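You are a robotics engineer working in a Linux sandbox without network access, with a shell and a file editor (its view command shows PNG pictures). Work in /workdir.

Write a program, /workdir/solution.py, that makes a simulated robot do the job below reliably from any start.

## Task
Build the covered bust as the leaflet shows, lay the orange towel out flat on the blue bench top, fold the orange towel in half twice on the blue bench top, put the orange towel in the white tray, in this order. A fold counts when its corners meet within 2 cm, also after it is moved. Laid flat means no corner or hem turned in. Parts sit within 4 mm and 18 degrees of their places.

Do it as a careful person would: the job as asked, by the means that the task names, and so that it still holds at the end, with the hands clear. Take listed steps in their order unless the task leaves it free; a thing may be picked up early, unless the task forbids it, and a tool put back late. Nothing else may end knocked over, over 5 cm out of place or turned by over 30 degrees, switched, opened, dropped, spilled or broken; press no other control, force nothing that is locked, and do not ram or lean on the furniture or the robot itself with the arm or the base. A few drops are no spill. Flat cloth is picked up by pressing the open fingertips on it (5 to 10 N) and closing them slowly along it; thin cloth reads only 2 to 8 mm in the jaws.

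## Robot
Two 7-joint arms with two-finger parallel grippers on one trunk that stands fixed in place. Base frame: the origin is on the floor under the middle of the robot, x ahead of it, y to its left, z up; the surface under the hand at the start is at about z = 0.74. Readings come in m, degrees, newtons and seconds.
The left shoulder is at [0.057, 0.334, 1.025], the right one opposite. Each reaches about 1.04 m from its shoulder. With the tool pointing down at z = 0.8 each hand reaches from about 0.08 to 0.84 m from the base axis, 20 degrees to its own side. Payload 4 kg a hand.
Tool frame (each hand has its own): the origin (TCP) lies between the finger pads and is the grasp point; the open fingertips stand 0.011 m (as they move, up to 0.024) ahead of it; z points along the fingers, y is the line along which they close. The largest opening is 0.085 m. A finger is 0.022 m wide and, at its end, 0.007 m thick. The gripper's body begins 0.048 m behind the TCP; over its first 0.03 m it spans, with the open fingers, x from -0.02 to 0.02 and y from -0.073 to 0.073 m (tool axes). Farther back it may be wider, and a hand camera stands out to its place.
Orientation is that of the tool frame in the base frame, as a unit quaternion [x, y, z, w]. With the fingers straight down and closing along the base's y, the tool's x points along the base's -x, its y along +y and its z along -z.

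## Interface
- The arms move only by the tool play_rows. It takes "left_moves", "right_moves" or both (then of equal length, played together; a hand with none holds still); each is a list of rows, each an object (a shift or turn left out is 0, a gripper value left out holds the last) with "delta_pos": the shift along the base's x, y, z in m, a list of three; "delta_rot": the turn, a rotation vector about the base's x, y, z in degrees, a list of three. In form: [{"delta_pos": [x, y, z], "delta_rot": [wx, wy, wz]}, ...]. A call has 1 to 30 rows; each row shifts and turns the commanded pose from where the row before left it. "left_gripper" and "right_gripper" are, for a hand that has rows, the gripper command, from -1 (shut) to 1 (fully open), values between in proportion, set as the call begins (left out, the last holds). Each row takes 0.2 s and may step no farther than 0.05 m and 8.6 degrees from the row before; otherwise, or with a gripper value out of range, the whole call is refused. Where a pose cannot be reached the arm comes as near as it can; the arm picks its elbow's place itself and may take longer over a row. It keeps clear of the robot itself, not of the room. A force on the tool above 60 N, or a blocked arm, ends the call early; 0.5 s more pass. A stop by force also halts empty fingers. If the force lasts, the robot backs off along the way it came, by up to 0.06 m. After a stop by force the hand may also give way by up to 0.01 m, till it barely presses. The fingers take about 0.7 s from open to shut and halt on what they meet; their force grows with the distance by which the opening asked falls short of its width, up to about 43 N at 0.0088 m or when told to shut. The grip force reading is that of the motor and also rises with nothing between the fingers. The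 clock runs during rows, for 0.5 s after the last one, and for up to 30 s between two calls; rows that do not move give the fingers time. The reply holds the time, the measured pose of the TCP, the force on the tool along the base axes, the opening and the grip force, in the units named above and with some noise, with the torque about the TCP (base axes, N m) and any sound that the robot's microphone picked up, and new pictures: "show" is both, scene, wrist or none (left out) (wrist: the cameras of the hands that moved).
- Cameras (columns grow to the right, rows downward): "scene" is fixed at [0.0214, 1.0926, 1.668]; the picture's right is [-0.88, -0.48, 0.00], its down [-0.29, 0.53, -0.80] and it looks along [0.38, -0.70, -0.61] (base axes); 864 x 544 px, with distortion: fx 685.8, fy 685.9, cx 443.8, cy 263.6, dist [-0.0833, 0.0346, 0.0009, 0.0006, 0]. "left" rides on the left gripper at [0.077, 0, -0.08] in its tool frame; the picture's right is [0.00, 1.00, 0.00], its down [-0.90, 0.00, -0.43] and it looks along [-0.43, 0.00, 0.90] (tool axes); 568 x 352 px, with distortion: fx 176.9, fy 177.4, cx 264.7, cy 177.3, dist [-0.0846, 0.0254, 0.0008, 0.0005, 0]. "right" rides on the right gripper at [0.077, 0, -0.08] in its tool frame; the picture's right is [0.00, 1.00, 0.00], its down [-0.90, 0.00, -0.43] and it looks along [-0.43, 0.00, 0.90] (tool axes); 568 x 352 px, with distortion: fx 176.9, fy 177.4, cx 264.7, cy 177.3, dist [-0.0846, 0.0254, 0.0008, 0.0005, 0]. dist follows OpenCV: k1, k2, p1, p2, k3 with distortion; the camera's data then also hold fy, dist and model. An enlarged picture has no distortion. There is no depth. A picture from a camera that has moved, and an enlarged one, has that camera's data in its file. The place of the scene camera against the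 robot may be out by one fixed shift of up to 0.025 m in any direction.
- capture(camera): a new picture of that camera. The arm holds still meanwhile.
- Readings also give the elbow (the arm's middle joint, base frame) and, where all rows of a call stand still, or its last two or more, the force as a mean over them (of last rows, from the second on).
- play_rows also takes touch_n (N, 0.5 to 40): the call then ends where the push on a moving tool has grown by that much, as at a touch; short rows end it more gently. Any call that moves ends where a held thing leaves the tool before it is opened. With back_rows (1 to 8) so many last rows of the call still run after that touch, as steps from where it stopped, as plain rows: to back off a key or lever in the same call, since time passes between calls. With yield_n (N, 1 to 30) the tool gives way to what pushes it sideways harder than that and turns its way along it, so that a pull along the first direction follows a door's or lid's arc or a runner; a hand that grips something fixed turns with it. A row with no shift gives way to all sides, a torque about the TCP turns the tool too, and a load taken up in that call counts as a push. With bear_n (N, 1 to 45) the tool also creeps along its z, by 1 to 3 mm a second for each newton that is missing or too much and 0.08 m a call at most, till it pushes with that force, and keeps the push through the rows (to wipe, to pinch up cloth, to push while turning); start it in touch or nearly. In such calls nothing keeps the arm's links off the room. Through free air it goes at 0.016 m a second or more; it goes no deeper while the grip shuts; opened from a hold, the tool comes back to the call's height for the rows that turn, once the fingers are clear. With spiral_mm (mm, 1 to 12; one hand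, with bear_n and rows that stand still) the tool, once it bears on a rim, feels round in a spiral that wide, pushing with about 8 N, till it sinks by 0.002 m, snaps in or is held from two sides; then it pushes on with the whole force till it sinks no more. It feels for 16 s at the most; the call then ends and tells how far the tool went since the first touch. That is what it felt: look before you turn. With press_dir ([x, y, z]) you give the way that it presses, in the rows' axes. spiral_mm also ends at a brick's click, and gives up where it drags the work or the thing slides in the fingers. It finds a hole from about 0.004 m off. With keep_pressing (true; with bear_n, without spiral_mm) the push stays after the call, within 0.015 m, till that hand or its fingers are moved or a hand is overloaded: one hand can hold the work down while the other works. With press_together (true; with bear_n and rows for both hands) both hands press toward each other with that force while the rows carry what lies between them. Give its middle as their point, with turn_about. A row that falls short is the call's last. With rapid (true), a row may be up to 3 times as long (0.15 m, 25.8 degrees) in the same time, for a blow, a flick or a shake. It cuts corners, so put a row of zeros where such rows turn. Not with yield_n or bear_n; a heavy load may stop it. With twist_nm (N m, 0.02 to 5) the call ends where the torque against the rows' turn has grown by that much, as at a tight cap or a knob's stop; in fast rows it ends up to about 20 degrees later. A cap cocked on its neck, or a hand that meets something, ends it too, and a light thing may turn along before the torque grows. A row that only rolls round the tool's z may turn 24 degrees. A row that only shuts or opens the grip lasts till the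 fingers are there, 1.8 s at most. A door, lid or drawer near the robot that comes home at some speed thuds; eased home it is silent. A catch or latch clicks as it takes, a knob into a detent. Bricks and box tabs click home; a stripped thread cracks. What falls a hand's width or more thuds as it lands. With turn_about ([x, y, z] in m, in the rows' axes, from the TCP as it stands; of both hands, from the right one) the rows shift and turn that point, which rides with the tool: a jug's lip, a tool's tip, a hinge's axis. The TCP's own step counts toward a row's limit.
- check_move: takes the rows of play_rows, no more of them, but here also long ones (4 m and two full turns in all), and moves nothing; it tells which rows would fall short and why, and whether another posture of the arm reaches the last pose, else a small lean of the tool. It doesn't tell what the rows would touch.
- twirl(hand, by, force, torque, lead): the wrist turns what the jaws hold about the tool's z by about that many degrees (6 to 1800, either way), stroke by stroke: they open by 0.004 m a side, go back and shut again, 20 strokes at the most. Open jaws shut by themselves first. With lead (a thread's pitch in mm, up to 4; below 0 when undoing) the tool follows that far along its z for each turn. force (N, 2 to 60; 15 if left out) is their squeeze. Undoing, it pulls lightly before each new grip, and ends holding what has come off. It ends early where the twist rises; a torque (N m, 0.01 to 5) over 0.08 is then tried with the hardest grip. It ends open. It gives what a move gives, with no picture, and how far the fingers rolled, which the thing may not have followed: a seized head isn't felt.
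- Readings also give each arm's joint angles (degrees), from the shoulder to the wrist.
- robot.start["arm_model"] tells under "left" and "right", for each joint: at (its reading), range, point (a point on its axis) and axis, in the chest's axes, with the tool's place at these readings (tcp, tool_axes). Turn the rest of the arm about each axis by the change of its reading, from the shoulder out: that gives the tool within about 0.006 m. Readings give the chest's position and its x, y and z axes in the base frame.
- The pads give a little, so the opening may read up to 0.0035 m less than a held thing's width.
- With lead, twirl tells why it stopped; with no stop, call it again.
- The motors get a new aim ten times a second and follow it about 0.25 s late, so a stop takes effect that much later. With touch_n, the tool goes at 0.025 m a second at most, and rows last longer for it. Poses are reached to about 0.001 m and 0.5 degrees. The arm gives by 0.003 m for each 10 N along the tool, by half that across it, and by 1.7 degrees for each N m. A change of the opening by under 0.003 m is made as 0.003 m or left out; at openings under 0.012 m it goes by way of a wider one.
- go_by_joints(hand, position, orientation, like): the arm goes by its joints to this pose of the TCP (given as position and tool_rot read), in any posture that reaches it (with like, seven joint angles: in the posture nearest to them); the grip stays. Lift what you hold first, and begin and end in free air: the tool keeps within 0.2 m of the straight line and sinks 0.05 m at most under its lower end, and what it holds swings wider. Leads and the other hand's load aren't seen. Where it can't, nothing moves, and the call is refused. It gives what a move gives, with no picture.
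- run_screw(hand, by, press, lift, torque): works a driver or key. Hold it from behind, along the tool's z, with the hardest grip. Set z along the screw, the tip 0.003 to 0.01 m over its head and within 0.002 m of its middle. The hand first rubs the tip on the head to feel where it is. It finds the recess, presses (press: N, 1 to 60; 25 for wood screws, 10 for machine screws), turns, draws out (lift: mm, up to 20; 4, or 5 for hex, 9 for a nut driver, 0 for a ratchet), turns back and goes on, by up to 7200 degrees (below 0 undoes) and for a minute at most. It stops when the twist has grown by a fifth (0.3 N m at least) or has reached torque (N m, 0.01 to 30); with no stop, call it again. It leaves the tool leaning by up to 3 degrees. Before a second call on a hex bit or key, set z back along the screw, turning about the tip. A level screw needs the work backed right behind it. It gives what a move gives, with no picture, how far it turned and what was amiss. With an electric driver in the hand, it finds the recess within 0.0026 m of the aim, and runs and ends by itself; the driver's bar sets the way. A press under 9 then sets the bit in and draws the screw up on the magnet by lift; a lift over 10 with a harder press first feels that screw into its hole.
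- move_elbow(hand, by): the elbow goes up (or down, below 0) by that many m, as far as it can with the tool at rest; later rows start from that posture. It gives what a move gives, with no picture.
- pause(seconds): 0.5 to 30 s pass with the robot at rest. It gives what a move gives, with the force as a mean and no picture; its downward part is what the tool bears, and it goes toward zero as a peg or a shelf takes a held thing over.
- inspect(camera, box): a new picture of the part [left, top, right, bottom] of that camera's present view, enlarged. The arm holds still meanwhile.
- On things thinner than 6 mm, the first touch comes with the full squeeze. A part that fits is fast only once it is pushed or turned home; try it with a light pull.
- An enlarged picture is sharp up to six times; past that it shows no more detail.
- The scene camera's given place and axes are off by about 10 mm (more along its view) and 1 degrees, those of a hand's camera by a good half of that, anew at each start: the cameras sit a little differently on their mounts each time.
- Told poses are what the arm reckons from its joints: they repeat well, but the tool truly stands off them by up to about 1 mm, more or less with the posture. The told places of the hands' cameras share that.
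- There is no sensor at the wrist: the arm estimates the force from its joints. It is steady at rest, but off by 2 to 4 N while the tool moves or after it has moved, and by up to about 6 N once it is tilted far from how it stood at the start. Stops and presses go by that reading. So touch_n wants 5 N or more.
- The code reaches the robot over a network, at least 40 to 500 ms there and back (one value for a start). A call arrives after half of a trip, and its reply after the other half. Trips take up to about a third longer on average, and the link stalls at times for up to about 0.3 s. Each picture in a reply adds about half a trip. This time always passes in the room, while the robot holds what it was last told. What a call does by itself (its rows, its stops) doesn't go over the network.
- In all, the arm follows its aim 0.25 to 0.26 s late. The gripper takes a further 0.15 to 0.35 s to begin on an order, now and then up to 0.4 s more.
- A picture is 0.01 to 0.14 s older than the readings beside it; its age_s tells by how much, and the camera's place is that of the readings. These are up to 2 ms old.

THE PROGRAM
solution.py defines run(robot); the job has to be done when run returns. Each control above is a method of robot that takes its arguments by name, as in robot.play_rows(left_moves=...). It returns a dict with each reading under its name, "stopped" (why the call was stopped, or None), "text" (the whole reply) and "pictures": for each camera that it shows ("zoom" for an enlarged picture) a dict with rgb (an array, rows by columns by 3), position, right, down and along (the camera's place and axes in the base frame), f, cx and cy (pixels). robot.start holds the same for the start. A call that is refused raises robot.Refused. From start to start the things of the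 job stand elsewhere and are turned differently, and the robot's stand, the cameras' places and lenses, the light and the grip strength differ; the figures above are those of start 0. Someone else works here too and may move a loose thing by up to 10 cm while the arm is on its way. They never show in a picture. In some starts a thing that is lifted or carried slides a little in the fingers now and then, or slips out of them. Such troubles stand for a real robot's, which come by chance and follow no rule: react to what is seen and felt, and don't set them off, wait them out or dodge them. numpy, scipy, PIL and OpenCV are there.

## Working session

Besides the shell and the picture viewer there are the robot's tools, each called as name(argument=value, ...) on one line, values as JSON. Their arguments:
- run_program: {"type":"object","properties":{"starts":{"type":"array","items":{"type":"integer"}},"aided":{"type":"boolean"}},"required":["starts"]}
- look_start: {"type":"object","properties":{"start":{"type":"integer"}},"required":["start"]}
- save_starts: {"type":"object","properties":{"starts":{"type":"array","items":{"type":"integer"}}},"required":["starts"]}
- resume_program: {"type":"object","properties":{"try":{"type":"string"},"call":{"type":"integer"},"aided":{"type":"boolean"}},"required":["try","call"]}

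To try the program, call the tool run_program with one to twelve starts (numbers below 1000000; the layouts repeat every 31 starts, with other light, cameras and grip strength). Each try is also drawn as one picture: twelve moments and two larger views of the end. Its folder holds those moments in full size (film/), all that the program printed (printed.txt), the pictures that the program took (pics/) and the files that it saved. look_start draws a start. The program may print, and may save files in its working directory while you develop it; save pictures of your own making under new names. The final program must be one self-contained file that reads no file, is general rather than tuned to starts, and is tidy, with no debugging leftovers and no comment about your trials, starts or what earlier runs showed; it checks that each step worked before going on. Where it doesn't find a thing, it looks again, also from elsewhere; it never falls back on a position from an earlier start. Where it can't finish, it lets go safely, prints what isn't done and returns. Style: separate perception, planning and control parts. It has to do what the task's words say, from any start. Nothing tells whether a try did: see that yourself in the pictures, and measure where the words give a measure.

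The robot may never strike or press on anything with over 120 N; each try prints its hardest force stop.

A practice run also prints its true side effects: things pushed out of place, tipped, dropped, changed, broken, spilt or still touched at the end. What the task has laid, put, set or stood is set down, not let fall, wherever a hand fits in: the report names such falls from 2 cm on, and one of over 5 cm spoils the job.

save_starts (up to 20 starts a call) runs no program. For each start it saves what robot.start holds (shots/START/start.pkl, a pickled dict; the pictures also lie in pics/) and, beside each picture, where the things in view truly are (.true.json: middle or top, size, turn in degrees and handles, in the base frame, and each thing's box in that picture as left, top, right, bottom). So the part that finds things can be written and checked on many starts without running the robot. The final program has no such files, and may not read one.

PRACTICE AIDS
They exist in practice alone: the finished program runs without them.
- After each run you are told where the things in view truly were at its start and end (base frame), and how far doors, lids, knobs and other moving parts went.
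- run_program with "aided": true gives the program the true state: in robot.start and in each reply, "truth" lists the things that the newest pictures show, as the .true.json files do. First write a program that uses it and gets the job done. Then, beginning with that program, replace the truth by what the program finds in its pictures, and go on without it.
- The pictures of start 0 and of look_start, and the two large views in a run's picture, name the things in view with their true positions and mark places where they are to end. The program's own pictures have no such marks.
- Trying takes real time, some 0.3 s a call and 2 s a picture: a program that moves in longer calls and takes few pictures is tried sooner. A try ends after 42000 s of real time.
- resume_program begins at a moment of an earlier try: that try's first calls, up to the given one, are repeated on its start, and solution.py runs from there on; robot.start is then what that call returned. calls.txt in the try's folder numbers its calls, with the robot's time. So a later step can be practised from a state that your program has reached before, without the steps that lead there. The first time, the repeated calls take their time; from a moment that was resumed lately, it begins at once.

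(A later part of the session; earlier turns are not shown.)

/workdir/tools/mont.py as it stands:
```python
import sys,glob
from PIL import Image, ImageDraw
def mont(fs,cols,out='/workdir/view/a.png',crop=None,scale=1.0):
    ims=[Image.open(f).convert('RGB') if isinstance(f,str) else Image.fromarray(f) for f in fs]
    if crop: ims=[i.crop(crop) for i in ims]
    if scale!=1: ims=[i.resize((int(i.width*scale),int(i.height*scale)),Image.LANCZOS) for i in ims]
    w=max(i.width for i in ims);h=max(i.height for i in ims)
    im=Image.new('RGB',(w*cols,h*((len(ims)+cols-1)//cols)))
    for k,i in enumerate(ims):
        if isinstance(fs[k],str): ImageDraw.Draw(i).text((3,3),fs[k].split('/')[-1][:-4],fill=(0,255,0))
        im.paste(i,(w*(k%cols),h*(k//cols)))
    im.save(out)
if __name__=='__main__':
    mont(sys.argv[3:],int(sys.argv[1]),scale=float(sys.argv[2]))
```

```bash
cd /workdir && cat src/40_plan.py src/50_control.py src/55_work.py dev/dbg.py
```

```text
# ======================================================================================
# Planning: reach, clearance, viewpoints and routes
# ======================================================================================
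# A waypoint is (position, attitude). Obstacles are upright columns, rows of [x, y, radius, top].

SHOULDER = {"left": np.array([0.058, 0.334, 1.025]), "right": np.array([0.058, -0.334, 1.025])}
UPPER_ARM, FOREARM, WRIST_TO_TOOL = 0.421, 0.314, 0.3095
FINGERTIP = 0.022


def unwound(hand, position, attitude):
    """The same attitude, with its yaw taken from the one turn that the wrist can roll through."""
    middle = heading(position - SHOULDER[hand]) + SIDE[hand] * 170
    return np.r_[middle + wrap(attitude[0] - middle), attitude[1:]]


def reachable(hand, position, attitude):
    """Whether the waypoint suits the arm's length and the wrist's bend and roll, with the elbow up."""
    along = tool_rotation(attitude).apply(UP)
    wrist = position - along * WRIST_TO_TOOL - SHOULDER[hand]
    span, outward = np.linalg.norm(wrist), unit(wrist)
    if not 0.27 < span < 0.728:
        return False
    ahead = (span ** 2 + FOREARM ** 2 - UPPER_ARM ** 2) / (2 * span * FOREARM)
    forearm = ahead * outward - np.sqrt(1 - ahead ** 2) * unit(UP - outward[2] * outward)
    roll = SIDE[hand] * (attitude[0] - heading(position - SHOULDER[hand]))
    return forearm @ along > -0.36 and 15 < roll < 310


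def leaned_to_reach(hand, position, attitude):
    """The waypoint, with the fingers leaned away from the shoulder as far as the arm's length asks."""
    outward = np.r_[0, unit((position - SHOULDER[hand])[:2])]
    leans = [attitude + lean * outward for lean in range(0, 60, 3)]
    return position, next((lean for lean in leans if reachable(hand, position, lean)), attitude)


def hand_balls(opening):
    """The hand, as balls [x, y, z, radius] in the tool frame."""
    half = opening / 2
    side = np.array([[0, half + 0.002, 0.008, 0.012], [0, half + 0.005, -0.015, 0.012],
                     [0, half + 0.018, -0.035, 0.018], [0, 0.052, -0.06, 0.022],
                     [0.082, 0.008, -0.09, 0.026], [0.055, 0.02, -0.165, 0.03]])
    trunk = [[0, 0, -0.085, 0.04], [0, 0, -0.13, 0.045], [0, 0, -0.18, 0.048], [0, 0, -0.24, 0.05], [0, 0, -0.31, 0.055]]
    return np.vstack([side, side * [1, -1, 1, 1], trunk])


def columns_of(thing, pose, level=0.0):
    """Columns that enclose a thing."""
    balls = thing.solid.balls
    centres = placed(balls[:, :3], pose, level)
    if thing is HEAD:
        return np.c_[centres[:, :2], balls[:, 3], centres[:, 2] + balls[:, 3]]
    if thing is NECK:
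        return np.c_[placed([[-0.002, 0, 0], [0.014, 0, 0]], pose)[:, :2], [0.02, 0.019], BENCH_Z + level + np.array([0.048, 0.064])]
    body = [*pose[:2], np.linalg.norm(balls[:, :2], axis=1).max() + 0.002, centres[:, 2].max()]
    return np.array([body, [*pose[:2], 0.014 if thing is COVER else 0.004, body[3] + 0.022]])


def clearance(waypoint, balls, columns):
    """The least gap between the obstacles and these balls of the tool frame."""
    centres = waypoint[0] + tool_rotation(waypoint[1]).apply(balls[:, :3])
    beside = np.linalg.norm(centres[:, None, :2] - columns[:, :2], axis=2) - columns[:, 2]
    above = centres[:, None, 2] - columns[:, 3]
    return (np.hypot(np.maximum(beside, 0), np.maximum(above, 0)) - balls[:, 3:]).min(initial=1.0)


def route(hand, start, goal, balls, columns):
    """Waypoints up, across and down to the goal, at the least height that clears the obstacles."""
    shares = np.linspace(0, 1, 2 + int(np.linalg.norm((goal[0] - start[0])[:2]) / 0.02 + abs(goal[1] - start[1])[0] / 15))
    needed = min(0.015, *(clearance(end, balls, columns) - 0.002 for end in (start, goal)))
    for height in np.arange(max(start[0][2], goal[0][2]), 1.15, 0.015):
        path = [leaned_to_reach(hand, np.r_[(start[0] + share * (goal[0] - start[0]))[:2], height],
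                                start[1] + share * (goal[1] - start[1])) for share in shares]
        if min(clearance(waypoint, balls, columns) for waypoint in path) >= needed:
            break
    return [path[0], path[len(path) // 2], path[-1], goal]


def viewpoint(target, attitude, distance, lean=0.0):
    """The waypoint from which the hand's camera sees the target at that distance, so far off the tool's axis."""
    sight = np.array([-np.sin(np.radians(lean)), 0, np.cos(np.radians(lean))])
    attitude = np.r_[attitude, 0.0, 0.0][:3]
    return target - tool_rotation(attitude).apply(CAMERA_PLACE + sight * distance), attitude


def best_viewpoint(hand, target, offset, near_yaw, columns):
    """A waypoint that puts the camera about at that offset from the target, with a clear sight of it."""
    options = []
    for yaw in SIDE[hand] * np.arange(30, 300, 15):
        for lean, back in product(range(0, 50, 10), (0, 0.04, 0.08, 0.14, 0.2)):
            outward = unit((target - SHOULDER[hand])[:2])
            attitude = np.r_[yaw, lean * outward]
            camera = target + offset - np.r_[back * outward, 0]
            x, y, z = tool_rotation(attitude).inv().apply(target - camera)
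            askew = max(abs(np.degrees(np.arctan2(-x, z)) - 10) - 12, 0) + max(abs(np.degrees(np.arctan2(y, z))) - 15, 0)
            options.append((abs(yaw - near_yaw) / 10 + lean / 5 + 2 * askew + 400 * back,
                            camera - tool_rotation(attitude).apply(CAMERA_PLACE), attitude))
    for _, position, attitude in sorted(options, key=lambda option: option[0]):
        if reachable(hand, position, attitude) and clearance((position, attitude), hand_balls(0.085), columns) > 0.015:
            return position, attitude
    return None


# ======================================================================================
# Planning: grasps of the bust's parts and the cover
# ======================================================================================

STAND_PEG = -0.0218
# point: of the tool, in the thing's frame; seat: where the thing's origin ends, along the stand's nose and up;
# peg: the height of the peg or step that it goes over
Hold = namedtuple("Hold", "point width opening turns seat peg")
HOLDS = {
    PLINTH: Hold([0, 0, 0.026], 0.046, 0.066, range(0, 360, 90), (STAND_PEG, 0.020), 0.014),
    NECK: Hold([0.0062, 0, 0.034], 0.0372, 0.058, (0, 180), (STAND_PEG, 0.042), 0.020),
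    HEAD: Hold([0.005, 0, 0.030], 0.040, 0.060, (0, 180), (STAND_PEG + 0.0137, 0.090), 0.016),
    COVER: Hold([0, 0, 0.174], 0.027, 0.060, range(0, 360, 15), (0, 0.014), 0.006),
}


def seat_pose(thing, stand):
    along, level = HOLDS[thing].seat
    return np.r_[stand[:2] + along * direction(stand[2]), stand[2]], level


def hand_on(hand, thing, grasp, pose, level=0.0):
    """The waypoint of a hand that has that grasp (an attitude in the thing's frame) of a thing at that pose."""
    position = placed(HOLDS[thing].point, pose, level)
    return position, unwound(hand, position, np.r_[grasp[0] + pose[2], turned(grasp[1:], pose[2])])


def choose_grasp(hand, thing, pose, goal, level, rise, columns):
    """The grasp with which the hand is best clear and within reach where it takes the thing and where it sets it.

    Returns the grasp, the goal with the yaw that suits it, and the gap that is left.
    """
    balls, best = hand_balls(HOLDS[thing].opening), (-np.inf, None, None, -1.0)
    goal_yaws = {360: [0], 90: [0, 90, 180, 270], 0: range(0, 360, 30)}[thing.period]
    for turn, pitch, roll in product(HOLDS[thing].turns, (0, 12, -12, 24, -24), (0, 6, -6) if thing.period else (0,)):
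        grasp = np.r_[turn, turned([pitch, roll], turn)]
        taking = hand_on(hand, thing, grasp, pose)
        if not reachable(hand, taking[0] + 0.03 * UP, taking[1]):
            continue
        gap_taking = clearance(taking, balls, columns)
        for extra in goal_yaws:
            setting = hand_on(hand, thing, grasp, goal + [0, 0, extra], level)
            if reachable(hand, setting[0] + rise * UP, setting[1]):
                gap = min(gap_taking, clearance(setting, balls, columns))
                score = 1000 * min(gap, 0.02) - abs(pitch) / 6 - abs(roll) - abs(setting[1][0] - taking[1][0]) / 100
                if score > best[0]:
                    best = score, grasp, goal + [0, 0, extra], gap
    return best[1:]


def probe_offsets():
    """Offsets (along and across the fingers' width) at which to feel for a peg, the likeliest first."""
    offsets = 0.0022 * np.array([(i + j / 2, 0.866 * j) for i in range(-5, 6) for j in range(-3, 4)])
    odds = np.linalg.norm(offsets / [0.007, 0.005], axis=1)
    return offsets[np.argsort(odds)][:np.sum(odds < 1)]


def free_spots(plan, columns):
    """Spots in front of the left arm with room round them, the roomiest first."""
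    spots = np.array(list(product(np.arange(0.4, 0.68, 0.03), np.arange(0.0, 0.62, 0.03))))
    gaps = (np.linalg.norm(spots[:, None] - columns[:, :2], axis=2) - columns[:, 2]).min(axis=1, initial=1.0)
    return spots[np.argsort(-np.minimum(gaps, plan.room(spots) + 0.03))]


def grasps_of_fallen(points):
    """Firm grasps (waypoint, width, flaw) with level jaws of a thing with these points on its surface."""
    middle, grasps = points.mean(axis=0), []
    pads = np.array(list(product(np.arange(-0.04, 0.041, 0.005), np.arange(-0.05, 0.03, 0.005))))
    for yaw, pitch in product(range(0, 180, 10), range(-60, 61, 12)):
        attitude = np.r_[yaw, pitch * direction(yaw)]
        tool = tool_rotation(attitude)
        local = tool.inv().apply(points - middle)
        beside, ahead = (local[:, ::2] - pads[:, None]).transpose(2, 0, 1)
        outside = np.maximum(np.abs(beside) - 0.011, ahead - FINGERTIP)
        for pad, edge, depth in zip(pads, outside, ahead):
            firm, loose = local[edge < -0.002], local[edge < 0.003]
            if len(firm) < 12 or depth.min() < -0.04:
                continue
            touches = [np.average(firm, axis=0, weights=np.exp(side * firm[:, 1] / 0.0007)) for side in (1, -1)]
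            width = np.ptp(firm[:, 1])
            slope, skew = np.ptp(loose[:, 1]) - width, np.linalg.norm((touches[0] - touches[1])[::2])
            if 0.006 < width < 0.064 and slope < 0.004 and skew < 0.002 + 0.2 * width:
                centre = np.mean(touches, axis=0)
                position = middle + tool.apply([pad[0], centre[1], pad[1]])
                flaw = 2 * slope + skew + 0.15 * np.linalg.norm(centre)
                grasps += [((position, attitude + [turn, 0, 0]), width, flaw) for turn in (0, 180)]
    return sorted(grasps, key=lambda grasp: grasp[2])


def over_bench(waypoint, opening):
    """Whether fingertips, knuckles and camera stay above the bench."""
    tips = [[x, side * (opening / 2 + 0.007), FINGERTIP + 0.002, 0.001] for x in (-0.011, 0.011) for side in (1, -1)]
    balls = np.vstack([tips, hand_balls(opening) + [0, 0, 0, 0.002]])
    balls = balls[(balls[:, 2] > FINGERTIP) | (balls[:, 2] < -0.02)]
    return (waypoint[0][2] + tool_rotation(waypoint[1]).apply(balls[:, :3])[:, 2] - balls[:, 3]).min() > BENCH_Z


def righting_moves(hand, thing, rotation, shift, spot, columns):
    """Moves (taking, setting, width) that stand a fallen part up on the spot, or else lay it there the handy way round."""
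    def workable(waypoint, opening):
        return (over_bench(waypoint, opening) and reachable(hand, waypoint[0] + 0.06 * UP, waypoint[1])
                and np.linalg.norm(waypoint[1][1:]) < 65 and clearance(waypoint, hand_balls(opening), columns) > 0.004)

    surface = thing.solid.surface()
    grasps = [((position, unwound(hand, position, attitude)), width)
              for (position, attitude), width, _ in grasps_of_fallen(rotation.apply(surface) + shift)]
    grasps = [(taking, width) for taking, width in grasps if workable(taking, width + 0.018)]
    handy = heading(SHOULDER[hand][:2] - spot) - heading(rotation.apply(UP))
    upright = [(Rotation.from_euler("z", yaw, degrees=True), BENCH_Z) for yaw in range(0, 360, 30)]
    lying = [(Rotation.from_euler("z", handy, degrees=True) * rotation, BENCH_Z - rotation.apply(surface)[:, 2].min())]
    for goals in (upright, lying):
        for taking, width in grasps:
            settings = []
            for goal, height in goals:
                change = goal * rotation.inv()
                position = change.apply(taking[0] - shift) + np.r_[spot, height]
                attitude = unwound(hand, position, tool_attitude(change * tool_rotation(taking[1]), 0))
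                if np.linalg.norm(attitude[1:]) > 65:
                    break
                if workable((position, attitude), width + 0.018):
                    settings.append((position, attitude))
            if settings:
                yield taking, min(settings, key=lambda end: np.linalg.norm((end[1] - taking[1]) * [0.3, 1, 1])), width



# ======================================================================================
# Control
# ======================================================================================

FULL_OPENING = 0.085
HOME = {hand: (np.array([0.38, side * 0.33, 1.09]), np.array([side * 90.0, 0, 0])) for hand, side in SIDE.items()}
EASY_POSTURE = [0, 10, 0, 95, 0, 75, 75]


def gripper_command(opening):
    return float(np.clip(2 * opening / FULL_OPENING - 1, -1, 1))


class Arms:
    """Moves the two hands along waypoints (position, attitude) and keeps their latest readings."""

    def __init__(self, robot):
        self.robot = robot
        self.reading = robot.start
        self.lens = {hand: robot.start["pictures"][hand] for hand in SIDE}
        self.mount = {hand: np.zeros(6) for hand in SIDE}
        self.bench_tone = {hand: np.zeros(3) for hand in SIDE}
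        self.yaw = {hand: heading(self.position(hand) - SHOULDER[hand])
                    + side * (165 - self.reading[hand + "_joint angles"][6]) for hand, side in SIDE.items()}

    def position(self, hand):
        return np.array(self.reading[hand + "_position"])

    def rotation(self, hand):
        return Rotation.from_quat(self.reading[hand + "_tool_rot"])

    def attitude(self, hand):
        return tool_attitude(self.rotation(hand), self.yaw[hand])

    def waypoint(self, hand):
        return self.position(hand), self.attitude(hand)

    def width(self, hand):
        return self.reading[hand + "_width"]

    def force(self, hand):
        return np.array(self.reading[hand + "_force"])

    def _rows(self, paths, step, turn):
        """Rows that take the hands through their waypoints together, and where they end."""
        now = {hand: self.waypoint(hand) for hand in paths}
        rows = {hand: [] for hand in paths}
        for waypoints in zip(*paths.values()):
            goal = {hand: (now[hand][0] if position is None else np.array(position, float),
                           now[hand][1] if attitude is None else np.r_[attitude, 0.0, 0.0][:3])
                    for hand, (position, attitude) in zip(paths, waypoints)}
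            count = max(1, *(int(np.ceil(max(np.linalg.norm(goal[hand][0] - now[hand][0]) / step,
                                             np.linalg.norm(goal[hand][1] - now[hand][1]) / turn)))
                             for hand in paths))
            for hand in paths:
                attitudes = np.linspace(now[hand][1], goal[hand][1], count + 1)
                for before, after in zip(attitudes, attitudes[1:]):
                    change = tool_rotation(after) * tool_rotation(before).inv()
                    rows[hand].append({"delta_pos": ((goal[hand][0] - now[hand][0]) / count).tolist(),
                                       "delta_rot": change.as_rotvec(degrees=True).tolist()})
            now = goal
        return rows, now

    def follow(self, paths, step=0.045, turn=8.0, opening=None, rest=0, **options):
        """Play paths {hand: waypoints}; None in a waypoint keeps that part. True if all got to their ends."""
        rows, ends = self._rows(paths, step, turn)
        for hand in paths:
            rows[hand] += [{"delta_pos": [0, 0, 0]}] * rest
            if opening is not None:
                options[hand + "_gripper"] = gripper_command(opening)
        chunk = 20 if any(abs(ends[hand][1][0] - self.yaw[hand]) > 150 for hand in paths) else 30
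        for first in range(0, len(rows[hand]), chunk):
            moves = {hand + "_moves": rows[hand][first:first + chunk] for hand in paths}
            self.reading = self.robot.play_rows(**moves, **options)
            for hand in paths:
                self.yaw[hand] = self.attitude(hand)[0]
            if self.reading["stopped"]:
                return False
        return all(np.linalg.norm(self.position(hand) - position) < 0.012
                   and np.linalg.norm(self.attitude(hand) - attitude) < 5 for hand, (position, attitude) in ends.items())

    def go(self, hand, position=None, attitude=None, **options):
        return self.follow({hand: [(position, attitude)]}, **options)

    def shift(self, hand, by, **options):
        return self.go(hand, self.position(hand) + by, **options)

    def grip(self, hands, opening, rest=1, **options):
        """Set the opening with the hands at rest."""
        for hand in hands:
            options[hand + "_moves"] = [{"delta_pos": [0, 0, 0]}] * rest
            options[hand + "_gripper"] = gripper_command(opening)
        self.reading = self.robot.play_rows(**options)

    def can_follow(self, hand, waypoints):
        rows, _ = self._rows({hand: waypoints}, 0.2, 40)
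        try:
            return "every row is in reach" in self.robot.check_move(**{hand + "_moves": rows[hand]})["text"]
        except self.robot.Refused:
            return False

    def go_home(self):
        """Raise both hands and draw them in, and undo any awkward posture of the arms."""
        self.follow({hand: [(np.r_[self.position(hand)[:2], max(self.position(hand)[2], 1.0)], None),
                            (HOME[hand][0], [self.yaw[hand]])] for hand in SIDE})
        for hand, (position, attitude) in HOME.items():
            try:
                self.reading = self.robot.go_by_joints(hand=hand, position=position.tolist(), like=EASY_POSTURE,
                                                       orientation=tool_rotation(attitude).as_quat().tolist())
                self.yaw[hand] = attitude[0]
            except self.robot.Refused:
                self.go(hand, position, attitude)

    def look(self, hand, target, radius):
        """An enlarged view of the hand's camera that takes in that radius round the target."""
        lens, rotation = self.lens[hand], self.rotation(hand)
        local = (rotation.inv().apply(target - self.position(hand)) - CAMERA_PLACE) @ CAMERA_AXES
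        flat = local[:2] / local[2]
        flat *= 1 + lens["dist"][0] * (flat @ flat) + lens["dist"][1] * (flat @ flat) ** 2
        size = np.array(lens["rgb"].shape[1::-1])
        half = np.clip(radius * lens["f"] / local[2], size[1] / 12, size[1] / 2)
        middle = np.clip(flat * lens["f"] + [lens["cx"], lens["cy"]], half, size - half)
        return self._enlarge(hand, np.r_[middle - half, middle + half])

    def look_around(self, hand):
        """Four overlapping views that take in what the hand's camera sees clear of the fingers."""
        return [self._enlarge(hand, np.array([left, top, left + 216, top + 134]))
                for top in (0, 100) for left in (70, 244)]

    def _enlarge(self, hand, box):
        reply = self.robot.inspect(camera=hand, box=np.round(box).astype(int).tolist())
        return View(reply["pictures"]["zoom"], self.mount[hand], self.bench_tone[hand])


# ======================================================================================
# Job: knowing the bench and getting about it
# ======================================================================================

# yaw, lean forward, lean outward, and the spots that the left and the right camera look at
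SURVEY = [(30, 0, 0, (0.58, 0.12), (0.58, -0.33)), (95, 12, 0, (0.60, 0.30), (0.60, -0.22)),
          (170, 20, 0, (0.60, 0.45), (0.60, -0.08)), (240, 10, 0, (0.58, 0.30), (0.58, -0.22)),
          (180, 15, 0, (0.58, 0.10), (0.58, -0.38)), (100, 12, 10, (0.62, 0.48), (0.58, -0.12))]


class Workplace:
    """What is known of the things on the bench, and the hands' ways round them."""

    def __init__(self, arms):
        self.arms = arms
        self.plan = None
        self.poses = dict.fromkeys((STAND, *PARTS, COVER))
        self.built = []

    def survey(self, stations=SURVEY):
        """Look the bench over with both hands. The first look also calibrates their cameras."""
        arms, pictures = self.arms, {hand: [] for hand in SIDE}
        arms.go_home()
        for yaw, forward, outward, *spots in stations:
            arms.follow({hand: [viewpoint(at_height(spot, 0), [side * yaw, forward, side * outward], 0.38, 12)]
                         for (hand, side), spot in zip(SIDE.items(), spots)}, rest=1)
            for hand in SIDE:
                pictures[hand].append([view.picture for view in arms.look_around(hand)])
        arms.follow({hand: [HOME[hand]] for hand in SIDE})
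        if self.plan is None:
            for hand in SIDE:
                arms.mount[hand] = fit_mount(pictures[hand])
                arms.bench_tone[hand] = find_bench_tone(sum(pictures[hand], []))
        views = [View(picture, arms.mount[hand], arms.bench_tone[hand])
                 for hand in SIDE for picture in sum(pictures[hand], [])]
        self.plan = BenchPlan(views)
        for thing, old in self.poses.items():
            if thing is STAND and old is not None:
                found = find(views, thing)
                old[:2] = old[:2] if found is None else found[:2]
            elif thing not in self.built:
                self.poses[thing] = find(views, thing)
                debug('surveyed', thing, self.poses[thing])

    def obstacles(self, *but):
        columns = [self.plan.columns()]
        for thing, pose in self.poses.items():
            if thing in self.built and thing not in but:
                columns.append(columns_of(thing, *seat_pose(thing, self.poses[STAND])))
            elif thing not in but and pose is not None:
                columns.append(columns_of(thing, pose))
        return np.vstack(columns)

    def travel(self, hand, goal, held=None, load=np.zeros((0, 4)), **options):
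        """Go to the waypoint over whatever stands in between. The load is balls in the tool frame."""
        balls = np.vstack([hand_balls(max(self.arms.width(hand), options.get("opening", 0))), load])
        path = route(hand, self.arms.waypoint(hand), goal, balls, self.obstacles(held))
        arrived = self.arms.follow({hand: path}, rest=1, **options)
        if not arrived: debug(f'travel short {goal} {self.arms.waypoint(hand)} {self.arms.reading[hand + "_joint angles"]}')
        return arrived

    def view_of(self, hand, spot, radius, height=0.3, aside=(0, 0)):
        """A view of the spot from that height and that far aside, or from as near there as the hand gets."""
        target = at_height(spot, 0.02)
        for extra in (0, 0.05, 0.1):
            goal = best_viewpoint(hand, target, np.r_[aside, height + extra], self.arms.yaw[hand], self.obstacles())
            if goal is not None:
                self.travel(hand, goal, opening=FULL_OPENING)
                break
        return self.arms.look(hand, target, radius)



import pickle,time
TRUTH={};G={};LOG=open('log.txt','w',buffering=1)
def log(*a): print(*a,file=LOG)
np.set_printoptions(precision=1,suppress=True,linewidth=200)
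class Spy:
    """dev wrapper: keeps truth, prints stops"""
    def __init__(s,r):
        s._r=r;s.Refused=r.Refused;s.start=dict(r.start);s.note(r.start);s.n=0;s.last=r.start
        if 'left_position' not in s.start or set(s.start.get('pictures') or {})<{'left','right','scene'}:
            pics={h:s.note(r.capture(camera=h))['pictures'][h] for h in('left','right','scene')}
            s.start=dict(r.pause(seconds=0.5));s.start['pictures']=pics
        G['spy']=s
    def note(s,r):
        for t in r.get('truth') or []: TRUTH[t['name']+('_top' if 'top' in t else '')]=t
        if 'left_position' in r: s.last=r
        if r.get('stopped'): log('  STOP',r['time_s'],r['stopped'].split('; the comm')[0])
        return r
    def __getattr__(s,n):
        f=getattr(s._r,n)
        def call(**k):
            s.n+=1;return s.note(f(**k))
        return call
def st(A,h):
    r=A.reading;return f"t={r['time_s']} p={r[h+'_position']} F={r[h+'_force']} w={r[h+'_width']} ff={r[h+'_finger_force']}"
def tw():
    t=TRUTH['orange towel'];return f"{t['own_corners']} open {t['lies_open']} top {t['top_z']}"
NAMES={'stand':'bust stand','cover':'clear dust cover','plinth':'walnut plinth','neck':'grey bust neck','head':'grey bust head'}
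def debug(msg,thing=None,pose=None,level=0.0):
    r=G['spy'].last;o=f"#{G['spy'].n} t{r['time_s']:.0f} {msg}"
    if thing is not None:
        o+=' '+thing.name
        t=TRUTH.get(NAMES[thing.name])
        if pose is None: o+=' None'
        elif t:
            y=t['yaw']+180;q=np.array(t['centre'][:2])+direction(y)*{'head':-0.0192,'neck':-0.0062}.get(thing.name,0)
            o+=f" true-est {(q-pose[:2])*1000} z {(t['foot_top_z'][0]-0.74-level)*1000:.0f} yaw {wrap(y-pose[2],thing.period or 360) if thing is not COVER else 0:.1f} tilt {t['tilt']}"
        else: o+=f" {pose*[1000,1000,1]}"
    log(o+f" | w {r['left_width']*1000:.1f} F {r['left_force']} j7 {r['left_joint angles'][6]:.0f}")
```

```bash
cd /workdir && cat src/20_things.py src/60_bust.py
```

```text
# ======================================================================================
# Perception: the bust's parts, the stand and the cover
# ======================================================================================
# A pose is [x, y, yaw]. A part's own frame has its origin at the hole in its foot and x toward the nose.


def placed(points, pose, level=0.0):
    """Points of a thing's own frame, with the thing at that pose and so high over the bench."""
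    return turned(points, pose[2]) + at_height(pose, level)


class Hulls:
    """A solid made of convex pieces, each given by its corners."""

    def __init__(self, *pieces):
        self.balls = np.c_[np.vstack(pieces), np.zeros(sum(map(len, pieces)))]
        self.cuts = np.cumsum([len(piece) for piece in pieces])[:-1]

    def gaps(self, view, pixels, centres):
        """How far the pixels' rays pass outside the solid whose corners stand at these centres."""
        gaps = []
        for piece in np.split(view.project(centres), self.cuts):
            corners = piece[cv2.convexHull(piece.astype(np.float32), returnPoints=False)[:, 0]]
            edges = np.roll(corners, -1, axis=0) - corners
            normals = edges[:, ::-1] * [1, -1] / np.linalg.norm(edges, axis=1, keepdims=True)
            gaps.append((pixels @ normals.T - (corners * normals).sum(axis=1)).max(axis=1))
        return np.min(gaps, axis=0) * view.pixel_size(centres.mean(axis=0))

    def surface(self):
        shares = np.array([(a, b, 20 - a - b) for a in range(21) for b in range(21 - a)]) / 20
        points = np.vstack([shares @ piece[face] for piece in np.split(self.balls[:, :3], self.cuts)
                            for face in ConvexHull(piece).simplices])
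        return points[np.unique(np.round(points / 0.0025), axis=0, return_index=True)[1]]


class Balls:
    """A solid made of overlapping balls, given as x, y, z and radius in millimetres."""

    def __init__(self, balls):
        self.balls = np.array(balls) / 1000

    def gaps(self, view, pixels, centres):
        """How far the pixels' rays pass outside the solid whose balls stand at these centres."""
        offsets = centres - view.origin
        across = (offsets ** 2).sum(axis=1) - (view.rays(pixels) @ offsets.T) ** 2
        return (np.sqrt(np.maximum(across, 0)) - self.balls[:, 3]).min(axis=1)

    def surface(self):
        ways = Rotation.random(150, random_state=0).apply(UP)
        points = (self.balls[:, None, :3] + self.balls[:, None, 3:] * ways).reshape(-1, 3)
        depth = (self.balls[:, 3] - np.linalg.norm(points[:, None] - self.balls[:, :3], axis=2)).max(axis=1)
        return np.maximum(points[depth < 0.0003], [-1, -1, 0])


def block(half, low, high):
    return [[x, y, z] for x in (-half, half) for y in (-half, half) for z in (low, high)]


def rings(*sizes):
    """Corners of a round solid with these (radius, height) pairs."""
    return np.array([[*(radius * direction(angle)), height] for radius, height in sizes for angle in range(0, 360, 10)])


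def mirrored(height, half):
    """Corners of a level section that is alike on both sides, from those of one side in millimetres."""
    return [[x / 1000, side * y / 1000, height] for x, y in half for side in (1, -1)]


# height: of the face that the next thing sits on; period: the turn after which it looks the same (0: any)
Thing = namedtuple("Thing", "name material backdrop solid height period tolerance")
STAND = Thing("stand", "black", "clear", Hulls(rings((0.0668, 0), (0.0668, 0.013))), 0.020, 0, 0.003)
COVER = Thing("cover", "tint", "bench", Hulls(rings((0.059, 0), (0.0625, 0.148))), 0.15, 0, 0.003)
PLINTH = Thing("plinth", "wood", "clear", Hulls(block(0.023, 0, 0.022), block(0.003, 0.022, 0.042)), 0.022, 90, 0.0015)
NECK = Thing("neck", "stone", "clear", Hulls(
    np.vstack([mirrored(0, [(24.7, 0), (20.1, 9.3), (14.3, 17.8), (-6.2, 17.7), (-17.8, 12.6), (-18.7, 0)]),
               mirrored(0.024, [(23.0, 9.3), (7.0, 18.4), (-12.0, 11.0)]),
               mirrored(0.048, [(32.6, 0), (26.4, 8.3), (20.0, 13.8), (12.0, 16.2), (4.0, 14.0), (-4.4, 9.5)])]),
    np.add(block(0.003, 0.048, 0.064), [0.0137, 0, 0])), 0.048, 360, 0.0016)
HEAD = Thing("head", "stone", "clear", Balls([
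    [0.6, -2.5, 17.1, 16.4], [8.6, 0.5, 12.8, 18.6], [44.1, 0.1, 11.1, 10.3], [-2.9, -12.0, 39.3, 7.8],
    [-3.8, 11.2, 47.2, 6.7], [30.4, 0.1, 12.3, 12.0], [-4.9, -11.2, 53.4, 5.1], [-2.4, 11.5, 36.0, 8.0],
    [-0.4, 2.9, 14.9, 15.7], [-5.7, 11.3, 59.0, 4.1], [14.4, -0.6, 18.3, 16.1], [-2.1, -11.3, 31.9, 8.4],
    [-0.9, -0.1, 13.8, 17.9], [53.4, 0.1, 15.8, 5.0], [5.2, 12.2, 6.8, 8.0], [5.7, -10.7, 8.2, 9.3],
    [4.3, -0.8, 30.5, 6.7], [38.5, -1.0, 9.0, 10.0], [39.2, 0.1, 13.0, 10.0], [-2.5, 12.1, 29.0, 7.9],
    [-5.5, -11.5, 60.6, 2.7], [-4.0, -12.0, 46.8, 6.6], [14.6, -7.4, 8.3, 9.6], [-1.3, -0.1, 11.7, 17.5],
    [-5.0, 3.1, 3.0, 9.9], [23.6, -0.2, 14.1, 12.9]]), 0.065, 360, 0.0013)
PARTS = (PLINTH, NECK, HEAD)


def mask_of(view, thing, least=5):
    mask = view.shows(thing.material, least)
    if thing.name in ("plinth", "neck"):
        mask = mask | view.shows("brass", 3)
    return cv2.morphologyEx(mask, cv2.MORPH_CLOSE, disc(5))


def contours_of(mask):
    return cv2.findContours(mask, cv2.RETR_EXTERNAL, cv2.CHAIN_APPROX_NONE)[0]


def outlines(view, thing, share=0.3):
    """For each patch of the thing's material: its contour, and the part of it that borders on the bench."""
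    by_bench = cv2.dilate(view.shows(thing.backdrop), disc(11))
    by_bench[[0, -1]] = by_bench[:, [0, -1]] = 0
    for contour in contours_of(mask_of(view, thing)):
        free = by_bench[contour[:, 0, 1], contour[:, 0, 0]] > 0
        if free.sum() > 60 and free.mean() > share:
            yield contour, contour[free, 0][::1 + free.sum() // 150].astype(float)


def fit_pose(view, pixels, thing, guess, level):
    """The pose near the guess at which the thing's outline passes through the pixels, and how far off it is."""
    def gaps(pose):
        return thing.solid.gaps(view, pixels, placed(thing.solid.balls[:, :3], pose, level))

    scale = np.array([0.001, 0.001, 3.0 if thing.period else 0.0])
    fit = least_squares(lambda step: gaps(guess + step * scale) / 0.001, np.zeros(3), loss="soft_l1", max_nfev=25)
    return guess + fit.x * scale, float(np.percentile(np.abs(fit.fun), 75)) * 0.001


def silhouette(view, thing, pose, level=0.0, margin=0.0):
    """Mask, at a third of the view's size, of where the thing would show, less that margin."""
    rows, columns = np.mgrid[:view.rgb.shape[0]:3, :view.rgb.shape[1]:3]
    pixels = np.c_[columns.ravel(), rows.ravel()].astype(float)
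    return thing.solid.gaps(view, pixels, placed(thing.solid.balls[:, :3], pose, level)).reshape(rows.shape) < -margin


def gone(view, thing, pose, level=0.0):
    """Whether bare bench shows where the thing should be."""
    inside = silhouette(view, thing, pose, level, 0.003)
    bare = view.shows("bench", 9)[::3, ::3] & (view.tone[::3, ::3, 2] > -0.6)
    debug(f'bare {thing.name} {(bare & inside).sum() / max(inside.sum(), 1):.2f}')
    return (bare & inside).sum() > 0.2 * inside.sum()


def sightings(view, thing, level):
    """Each pose at which the view shows the thing standing upright, with a weight for how well."""
    middle = thing.solid.balls[:, :3].mean(axis=0)
    breadth = np.ptp(thing.solid.balls[:, 1]) + 2 * np.median(thing.solid.balls[:, 3])
    for contour, pixels in outlines(view, thing):
        spot = view.on_level(contour[:, 0].mean(axis=0), level + middle[2])
        size = np.sqrt(cv2.contourArea(contour)) * view.pixel_size(at_height(spot, level + middle[2]))
        if not 0.5 < size / breadth < 2.5:
            continue
        guesses = [np.r_[spot - turned(middle, yaw)[:2], yaw] for yaw in range(0, max(thing.period, 1), 45)]
        pose, misfit = min((fit_pose(view, pixels, thing, guess, level) for guess in guesses), key=lambda fit: fit[1])
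        inside = silhouette(view, thing, pose, level)
        patch = cv2.fillPoly(np.zeros(view.rgb.shape[:2], np.uint8), [contour if thing.period else cv2.convexHull(contour)], 1)
        overlap = (inside & patch[::3, ::3]).sum() / max((inside | patch[::3, ::3]).sum(), 1)
        if misfit < thing.tolerance and overlap > 0.72:
            yield pose, overlap ** 4 * len(pixels) / len(contour) ** 0.5 / (misfit + 0.0003)


def find(views, thing, level=0.0, taken=()):
    """The pose of the upright thing that the views best agree on, or None. Other things stand at the taken poses."""
    seen = [(pose, weight) for view in views for pose, weight in sightings(view, thing, level)
            if all(np.linalg.norm(pose[:2] - other[:2]) > 0.03 for other in taken)]
    if not seen:
        return None
    poses, weights = np.array([pose for pose, _ in seen]), np.array([weight for _, weight in seen])
    close = np.linalg.norm(poses[:, None, :2] - poses[None, :, :2], axis=2) < 0.015
    return poses[np.argmax(close @ weights + weights)]


def find_fallen(views, thing, spot):
    """Rotation and shift of a part that lies about there in any way, from views of several sides; or None."""
    balls, sights, rays = thing.solid.balls, [], []
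    for view in views:
        aim = tuple(view.project(at_height(spot, 0.02)))
        contour = max(contours_of(mask_of(view, thing, 11)), key=lambda c: cv2.pointPolygonTest(c, aim, True), default=None)
        if contour is not None and 0.025 < np.sqrt(cv2.contourArea(contour)) * view.pixel_size(at_height(spot, 0)) < 0.075:
            sights.append((view, contour[::1 + len(contour) // 60, 0].astype(float)))
            rays.append(view.rays(contour[:, 0].mean(axis=0)))
    if len(sights) < 3:
        return None
    across = [np.eye(3) - np.outer(ray, ray) for ray in rays]
    centre = np.linalg.solve(sum(across), sum(a @ view.origin for a, (view, _) in zip(across, sights)))
    middle = np.median(thing.solid.surface(), axis=0)

    def gaps(state):
        centres = Rotation.from_rotvec(state[:3]).apply(balls[:, :3] - middle) + centre + 0.03 * state[3:]
        return np.concatenate([thing.solid.gaps(view, pixels, centres) for view, pixels in sights]) / 0.001

    guesses = np.c_[Rotation.random(700, random_state=0).as_rotvec(), np.zeros((700, 3))]
    guesses = sorted(guesses, key=lambda guess: np.abs(gaps(guess)).mean())[:20]
    fit = min((least_squares(gaps, guess, loss="soft_l1", max_nfev=25) for guess in guesses), key=lambda fit: fit.cost)
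    if np.percentile(np.abs(fit.fun), 75) * 0.001 > 1.3 * thing.tolerance:
        return None
    rotation = Rotation.from_rotvec(fit.x[:3])
    return rotation, centre + 0.03 * fit.x[3:] - rotation.apply(middle)


def nose_heading(view, stand):
    """The heading of the stand's lettering, which runs from near its middle toward the nose; None if hidden."""
    parts = cv2.dilate(view.shows("stone", 11) | view.shows("wood", 11), disc(9))
    spots = view.on_level(np.argwhere((view.tone[..., 2] > 0.55) & (parts == 0))[:, ::-1], STAND.height) - stand[:2]
    spots = spots[np.abs(np.linalg.norm(spots, axis=1) - 0.036) < 0.02]
    if len(spots) < 30:
        return None
    spots = spots[np.linalg.norm(spots - np.median(spots, axis=0), axis=1) < 0.026]
    spread, axes = np.linalg.eigh(np.cov(spots.T))
    if not (spread[0] < 0.004 ** 2 and spread[1] > 0.008 ** 2):
        return None
    return heading(axes[:, 1] * np.sign(axes[:, 1] @ spots.mean(axis=0)))


def find_peg(view, near, height):
    """The middle of the brass peg's top that stands about there and so high, or None."""
    pixels = np.argwhere(view.shows("brass", 3))[:, ::-1]
    spots = view.on_level(pixels, height)
    close = np.linalg.norm(spots - near[:2], axis=1) < 0.009
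    if close.sum() < 20:
        return None
    light = view.tone[pixels[close, 1], pixels[close, 0], 2]
    return spots[close][light > np.percentile(light, 90) - 0.35].mean(axis=0)


# ======================================================================================
# Job: the bust
# ======================================================================================


class Bust:
    """Builds the bust on its stand with the left hand and covers it."""

    hand = "left"
    order = (*PARTS, COVER)

    def __init__(self, place):
        self.place, self.arms, self.poses = place, place.arms, place.poses
        self.nose_seen = False

    def build(self):
        built = self.place.built
        for _ in range(16):
            goal = self.check_stand()
            if len(built) == len(self.order):
                return
            self.add(self.order[len(built)], goal)
        raise Trouble(f"the {self.order[min(len(built), 3)].name} could not be put in its place")

    def sight(self, thing):
        """Look at the thing from above, and more widely if it is not at its last place. Returns the view, or None."""
        near = {STAND: 0.1, COVER: 0.14}.get(thing, 0.06)
        for radius in (near, near + 0.12, near) if self.poses[thing] is not None else ():
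            view = self.place.view_of(self.hand, self.poses[thing], radius, 0.36 if thing is COVER else 0.3)
            others = [pose for other, pose in self.poses.items()
                      if other in PARTS and other not in (thing, *self.place.built) and pose is not None]
            pose = find([view], thing, taken=others)
            debug('sight', thing, pose)
            if pose is not None:
                moved = np.linalg.norm(pose[:2] - self.poses[thing][:2])
                self.poses[thing] = pose if thing is not STAND else np.r_[pose[:2], self.poses[thing][2]]
                if moved < 0.03:
                    return view
            elif radius > near:
                break
        return None

    def locate(self, thing):
        """Find the thing wherever it is, and stand it up if it has fallen over. Returns a view of it."""
        view = self.sight(thing)
        for _ in range(3):
            if view is None:
                self.place.survey(SURVEY[1:4])
                view = self.sight(thing)
            if view is None and thing in PARTS:
                self.poses[thing] = None
                self.stand_up(thing)
                view = self.sight(thing)
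        if view is None:
            raise Trouble(f"the {thing.name} was not found upright")
        return view

    def check_stand(self):
        """Look at the stand and at what was last put on it. Returns the pose that the next thing is to have."""
        built = self.place.built
        if COVER in built:
            view = self.place.view_of(self.hand, self.poses[STAND], 0.14, 0.4)
            debug('cover check', COVER, find([view], COVER, 0.014), 0.014)
            if not gone(view, COVER, *seat_pose(COVER, self.poses[STAND])):
                return None
            built.remove(COVER)
        view = self.locate(STAND)
        nose = nose_heading(view, self.poses[STAND])
        if nose is not None and not (self.nose_seen and abs(wrap(nose - self.poses[STAND][2])) < 3):
            self.poses[STAND][2], self.nose_seen = nose, True
        debug(f'nose {nose}')
        if not self.nose_seen:
            raise Trouble("the lettering of the stand was not found")
        while built and not self.shows_seated(view, built[-1]):
            view = self.place.view_of(self.hand, self.poses[STAND], 0.07, 0.25, (-0.04, 0))
            if not self.shows_seated(view, built[-1]):
                self.poses[built.pop()] = None
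        thing = self.order[len(built)]
        goal, level = seat_pose(thing, self.poses[STAND])
        peg = None if thing is COVER else find_peg(view, goal, level + HOLDS[thing].peg)
        debug(f'peg {None if peg is None else 1000 * (peg - goal[:2])}')
        return goal if peg is None else np.r_[peg, goal[2]]

    def shows_seated(self, view, part):
        pose, level = seat_pose(part, self.poses[STAND])
        inside = silhouette(view, part, pose, level, 0.003)
        share = (mask_of(view, part)[::3, ::3] & inside).sum() / max(inside.sum(), 1)
        debug(f'seated {part.name} {share:.2f}')
        return share > 0.7

    def add(self, thing, goal):
        """One try at taking the thing and setting it in its place."""
        arms, hand, place, hold = self.arms, self.hand, self.place, HOLDS[thing]
        rise, level = 0.16 if thing is COVER else hold.peg + 0.03, hold.seat[1]
        self.locate(thing)
        grasp, goal, gap = choose_grasp(hand, thing, self.poses[thing], goal, level, rise, place.obstacles(thing, *place.built))
        debug(f'grasp {grasp} gap {gap:.3f}')
        if gap < 0.002:
            self.make_room(thing)
            return
        position, attitude = hand_on(hand, thing, grasp, goal, level) if self.pick(thing, grasp) else (None, None)
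        if position is None:
            return
        if (self.carry(thing, (position + rise * UP, attitude))
                and not gone(arms.look(hand, at_height(self.poses[STAND], 0.02), 0.09), STAND, self.poses[STAND])
                and self.insert(thing, position)):
            self.let_go(thing)
            debug('released', thing, goal, level)
            place.built.append(thing)
        elif self.holds(thing):
            if np.linalg.norm((arms.position(hand) - position)[:2]) < 0.02:
                arms.go(hand, np.r_[arms.position(hand)[:2], position[2] + rise], step=0.01)
            self.put_down(thing, grasp, self.poses[thing])
        else:
            debug('LOST')
            arms.go(hand, at_height(arms.position(hand), max(0.24, arms.position(hand)[2] - BENCH_Z)), opening=FULL_OPENING)

    def holds(self, thing):
        return abs(self.arms.width(self.hand) - HOLDS[thing].width) < 0.006

    def pick(self, thing, grasp):
        """Close the hand on the upright thing. False if it is not where it was seen."""
        arms, hand, hold = self.arms, self.hand, HOLDS[thing]
        position, attitude = hand_on(hand, thing, grasp, self.poses[thing])
        above = (0.04 if thing is COVER else thing.height + 0.045 - hold.point[2]) * UP
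        if not self.place.travel(hand, (position + above, attitude), opening=hold.opening):
            arms.go_home()
            return False
        if gone(arms.look(hand, position, 0.06), thing, self.poses[thing]):
            debug('gone')
            return False
        if arms.follow({hand: [(position + 0.6 * above, attitude), (position, attitude)]}, step=0.01, touch_n=10):
            arms.grip([hand], hold.width + 0.003, rest=2)
            arms.grip([hand], 0, rest=3)
            debug('gripped')
            if self.holds(thing):
                return True
        self.let_go(thing)
        return False

    def carry(self, thing, goal):
        arms, hand, balls = self.arms, self.hand, thing.solid.balls
        turn = Rotation.from_euler("z", self.poses[thing][2], degrees=True)
        load = np.c_[(arms.rotation(hand).inv() * turn).apply(balls[:, :3] - HOLDS[thing].point), balls[:, 3] + 0.002]
        arrived = self.place.travel(hand, goal, thing, load, step=0.025, turn=6)
        debug(f'carried {arrived}')
        return arrived and self.holds(thing)

    def insert(self, thing, seat):
        """Feel for the seat with the held thing, straight down so as not to tip it, and press it home.

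        The thing may have slid in the fingers, so a stop well below another one also counts as the seat.
        """
        arms, hand, depth = self.arms, self.hand, HOLDS[thing].peg
        if not arms.go(hand, seat + (depth + 0.025) * UP, step=0.005, touch_n=8):
            arms.shift(hand, 0.02 * UP)
            return False
        stops, offsets = [], list(turned(probe_offsets(), arms.yaw[hand]))
        while offsets and self.holds(thing):
            spot = seat[:2] + offsets.pop(0)
            highest = max([height for height, _ in stops], default=depth)
            arms.go(hand, np.r_[spot, arms.position(hand)[2]], rest=1)
            arms.go(hand, np.r_[spot, seat[2] - 0.001], step=0.002, touch_n=7)
            debug(f'probe {(spot - seat[:2]) * 1000} {1000 * (arms.position(hand) - seat)}')
            for force, sunk in ((15, 0.001), (22, 0.003)) if thing in PARTS else ():
                if arms.position(hand)[2] < seat[2] + highest - sunk:
                    arms.grip([hand], 0, rest=6, bear_n=force, press_dir=[0, 0, -1])
                    debug(f'pressed {1000 * (arms.position(hand) - seat)}')
            height = arms.position(hand)[2] - seat[2]
            if height < max(0.5 * depth, highest - 0.7 * depth):
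                return height > -0.012 and self.holds(thing)
            stops.append((height, spot - seat[:2]))
            lowest, offset = min(stops, key=lambda stop: stop[0])
            if lowest < height - 0.7 * depth and len(stops) < 30:
                offsets.insert(0, offset)
            arms.go(hand, np.r_[spot, seat[2] + height + depth + 0.003], step=0.01)
        return False

    def let_go(self, thing):
        self.arms.grip([self.hand], HOLDS[thing].opening, rest=4)
        self.arms.shift(self.hand, 0.06 * UP, step=0.02)

    def put_down(self, thing, grasp, pose):
        """Stand the held thing on the bench."""
        position, attitude = hand_on(self.hand, thing, grasp, pose)
        self.carry(thing, (position + 0.04 * UP, attitude))
        self.arms.go(self.hand, position - 0.004 * UP, attitude, step=0.003, touch_n=7)
        self.let_go(thing)
        self.poses[thing] = pose

    def make_room(self, thing):
        """Move away the loose thing that stands nearest to this one, or else this one itself."""
        place = self.place
        loose = [other for other in self.order if other not in place.built and self.poses[other] is not None]
        loose.sort(key=lambda other: (other is thing, np.linalg.norm(self.poses[other][:2] - self.poses[thing][:2])))
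        for other in loose:
            self.locate(other)
            pose, columns = self.poses[other], place.obstacles(other)
            spot = free_spots(place.plan, place.obstacles())[0]
            grasp, goal, gap = choose_grasp(self.hand, other, pose, np.r_[spot, pose[2]], 0.0, 0.03, columns)
            if gap > 0.002 and self.pick(other, grasp):
                self.put_down(other, grasp, goal)
                return

    def stand_up(self, part):
        """One try at finding a fallen part and standing it up."""
        arms, hand, place = self.arms, self.hand, self.place
        for spot in sorted(place.plan.patches(part.material), key=lambda spot: np.linalg.norm(spot - [0.5, 0.25]))[:4]:
            if not reachable(hand, *leaned_to_reach(hand, at_height(spot, 0.1), np.array([120.0, 0, 0]))):
                continue
            views = [place.view_of(hand, spot, 0.07, 0.24, 0.13 * direction(angle)) for angle in (90, 180, 270)]
            fallen = find_fallen(views + [place.view_of(hand, spot, 0.07)], part, spot)
            debug(f'fallen {spot * 1000} {None if fallen is None else (fallen[0].apply(UP) * 100, fallen[1] * 1000)}', part, np.r_[spot, 0])
            if fallen is None:
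                continue
            columns = place.obstacles(part)
            free = free_spots(place.plan, columns)[0]
            moves = righting_moves(hand, part, *fallen, free, columns)
            for taking, setting, width in islice(moves, 25):
                back = [end[0] - 0.06 * tool_rotation(end[1]).apply(UP) for end in (taking, setting)]
                high = [(at_height(end[0], 0.14), end[1]) for end in (taking, setting)]
                if arms.can_follow(hand, [high[0], taking, *high, setting]):
                    break
            else:
                continue
            debug(f'righting {taking} {setting} {width}')
            if not (place.travel(hand, (back[0], taking[1]), opening=width + 0.018) or arms.go(hand, back[0], taking[1])):
                return
            arms.go(hand, *taking, step=0.008, touch_n=10)
            arms.grip([hand], width + 0.003, rest=2)
            arms.grip([hand], 0, rest=3)
            debug('righting grip')
            if arms.width(hand) > width / 2:
                arms.shift(hand, 0.06 * UP, step=0.02)
                load = np.array([[0, 0, 0.01, 0.06]])
                if place.travel(hand, (setting[0] + 0.025 * UP, setting[1]), part, load, step=0.025, turn=6):
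                    arms.go(hand, setting[0] - 0.004 * UP, step=0.004, touch_n=6)
            debug(f'righting set {1000 * (arms.position(hand) - setting[0])}')
            arms.grip([hand], min(width + 0.03, FULL_OPENING), rest=4)
            arms.shift(hand, -0.07 * arms.rotation(hand).apply(UP), step=0.015)
            self.poses[part] = np.r_[free, 0]
            return
```

```bash
cd /workdir && ls runs/019_start7 runs/019_start12; cat runs/019_start12/log.txt | cut -c1-400; python3 tools/mont.py 4 0.8 runs/019_start7/top*.png runs/019_start12/top*.png
```

```text
runs/019_start12:
calls.txt
film
film.png
log.txt
pics
printed.txt
solution.py
top01.png
top02.png
top03.png
top04.png
top05.png

runs/019_start7:
calls.txt
film
film.png
log.txt
pics
printed.txt
solution.py
top01.png
top02.png
top03.png
top04.png
top05.png
#5 start [[0.512, 0.022, 0.741], [0.629, 0.066, 0.753], [0.609, -0.052, 0.789], [0.476, -0.15, 0.741]] open 0.32 top 0.795
A [ 506.7 -127.6] P [633.9 -74.4]
#15 pinch left [91.9 -0.   0. ] touch 210.4 t=59.3 p=[0.4897, -0.0658, 0.9558] F=[0.6, 0.0, 1.4] w=0.0 ff=18.4
  STOP 67.3 stopped in row 8 (right hand): the force on the tool changed by as much as was asked
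#21 pinch right [-88.1   0.   -0. ] touch 3.5 t=78.7 p=[0.6347, -0.0741, 0.7673] F=[-1.5, 0.4, 6.8] w=0.0036 ff=7.6
lift True [4.7 0.1 0. ] [-169.3   -0.3    0.3]
#42 stretch 0.429 [np.float64(0.0), np.float64(-0.5), np.float64(0.7), np.float64(1.7), np.float64(-0.1), np.float64(-0.7), np.float64(-0.4), np.float64(-0.9), np.float64(1.1), np.float64(-0.2), np.float64(1.0), np.float64(-0.7), np.float64(-1.7), np.float64(-0.3), np.float64(0.0), np.float64(-0.6), np.float64(0.6), np.float64(-1.0), np.float64(0.6)] [0.0, 0.0032]
#43 first hung [[0.456, -0.152, 0.741], [0.365, -0.283, 0.761], [0.431, -0.248, 1.071], [0.39, -0.197, 0.903]] open 0.12 top 1.098
#46 laid True [0.0, 0.0032]
#50 first v1 [[0.287, -0.201, 0.691], [0.357, -0.367, 0.742], [0.664, -0.261, 0.742], [0.446, -0.189, 0.752]] open 0.49 top 0.781
  STOP 151.4 stopped in row 9 (left hand): the force on the tool changed by as much as was asked
#57 pinch left [180.  -0.   0.] touch 0.2 t=163.1 p=[0.299, -0.2218, 0.7644] F=[-2.1, 2.5, 6.9] w=0.0032 ff=6.5
  STOP 167.5 stopped in row 9 (right hand): the force on the tool changed by as much as was asked
#63 pinch right [-180.   -0.   -0.] touch 0.5 t=173.9 p=[0.3698, -0.3466, 0.7656] F=[-0.8, 1.6, 6.3] w=0.0101 ff=23.6
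lift True [150.   -0.1  -0.3] [-209.4   -0.4   -0. ]
#72 stretch 0.214 [np.float64(-1.3), np.float64(-0.3), np.float64(-1.5), np.float64(-1.1), np.float64(-0.9), np.float64(2.4), np.float64(6.5)] [0.0029, 0.0029]
#73 second hung [[0.392, 0.079, 1.044], [0.394, -0.146, 1.075], [0.436, -0.119, 0.741], [0.488, 0.059, 0.774]] open 0.13 top 1.09
#76 laid True [0.0021, 0.0025]
#81 second v1 [[0.587, 0.088, 0.743], [0.59, -0.15, 0.748], [0.303, -0.122, 0.739], [0.35, 0.147, 0.741]] open 0.83 top 0.764
456.2850739955902
```

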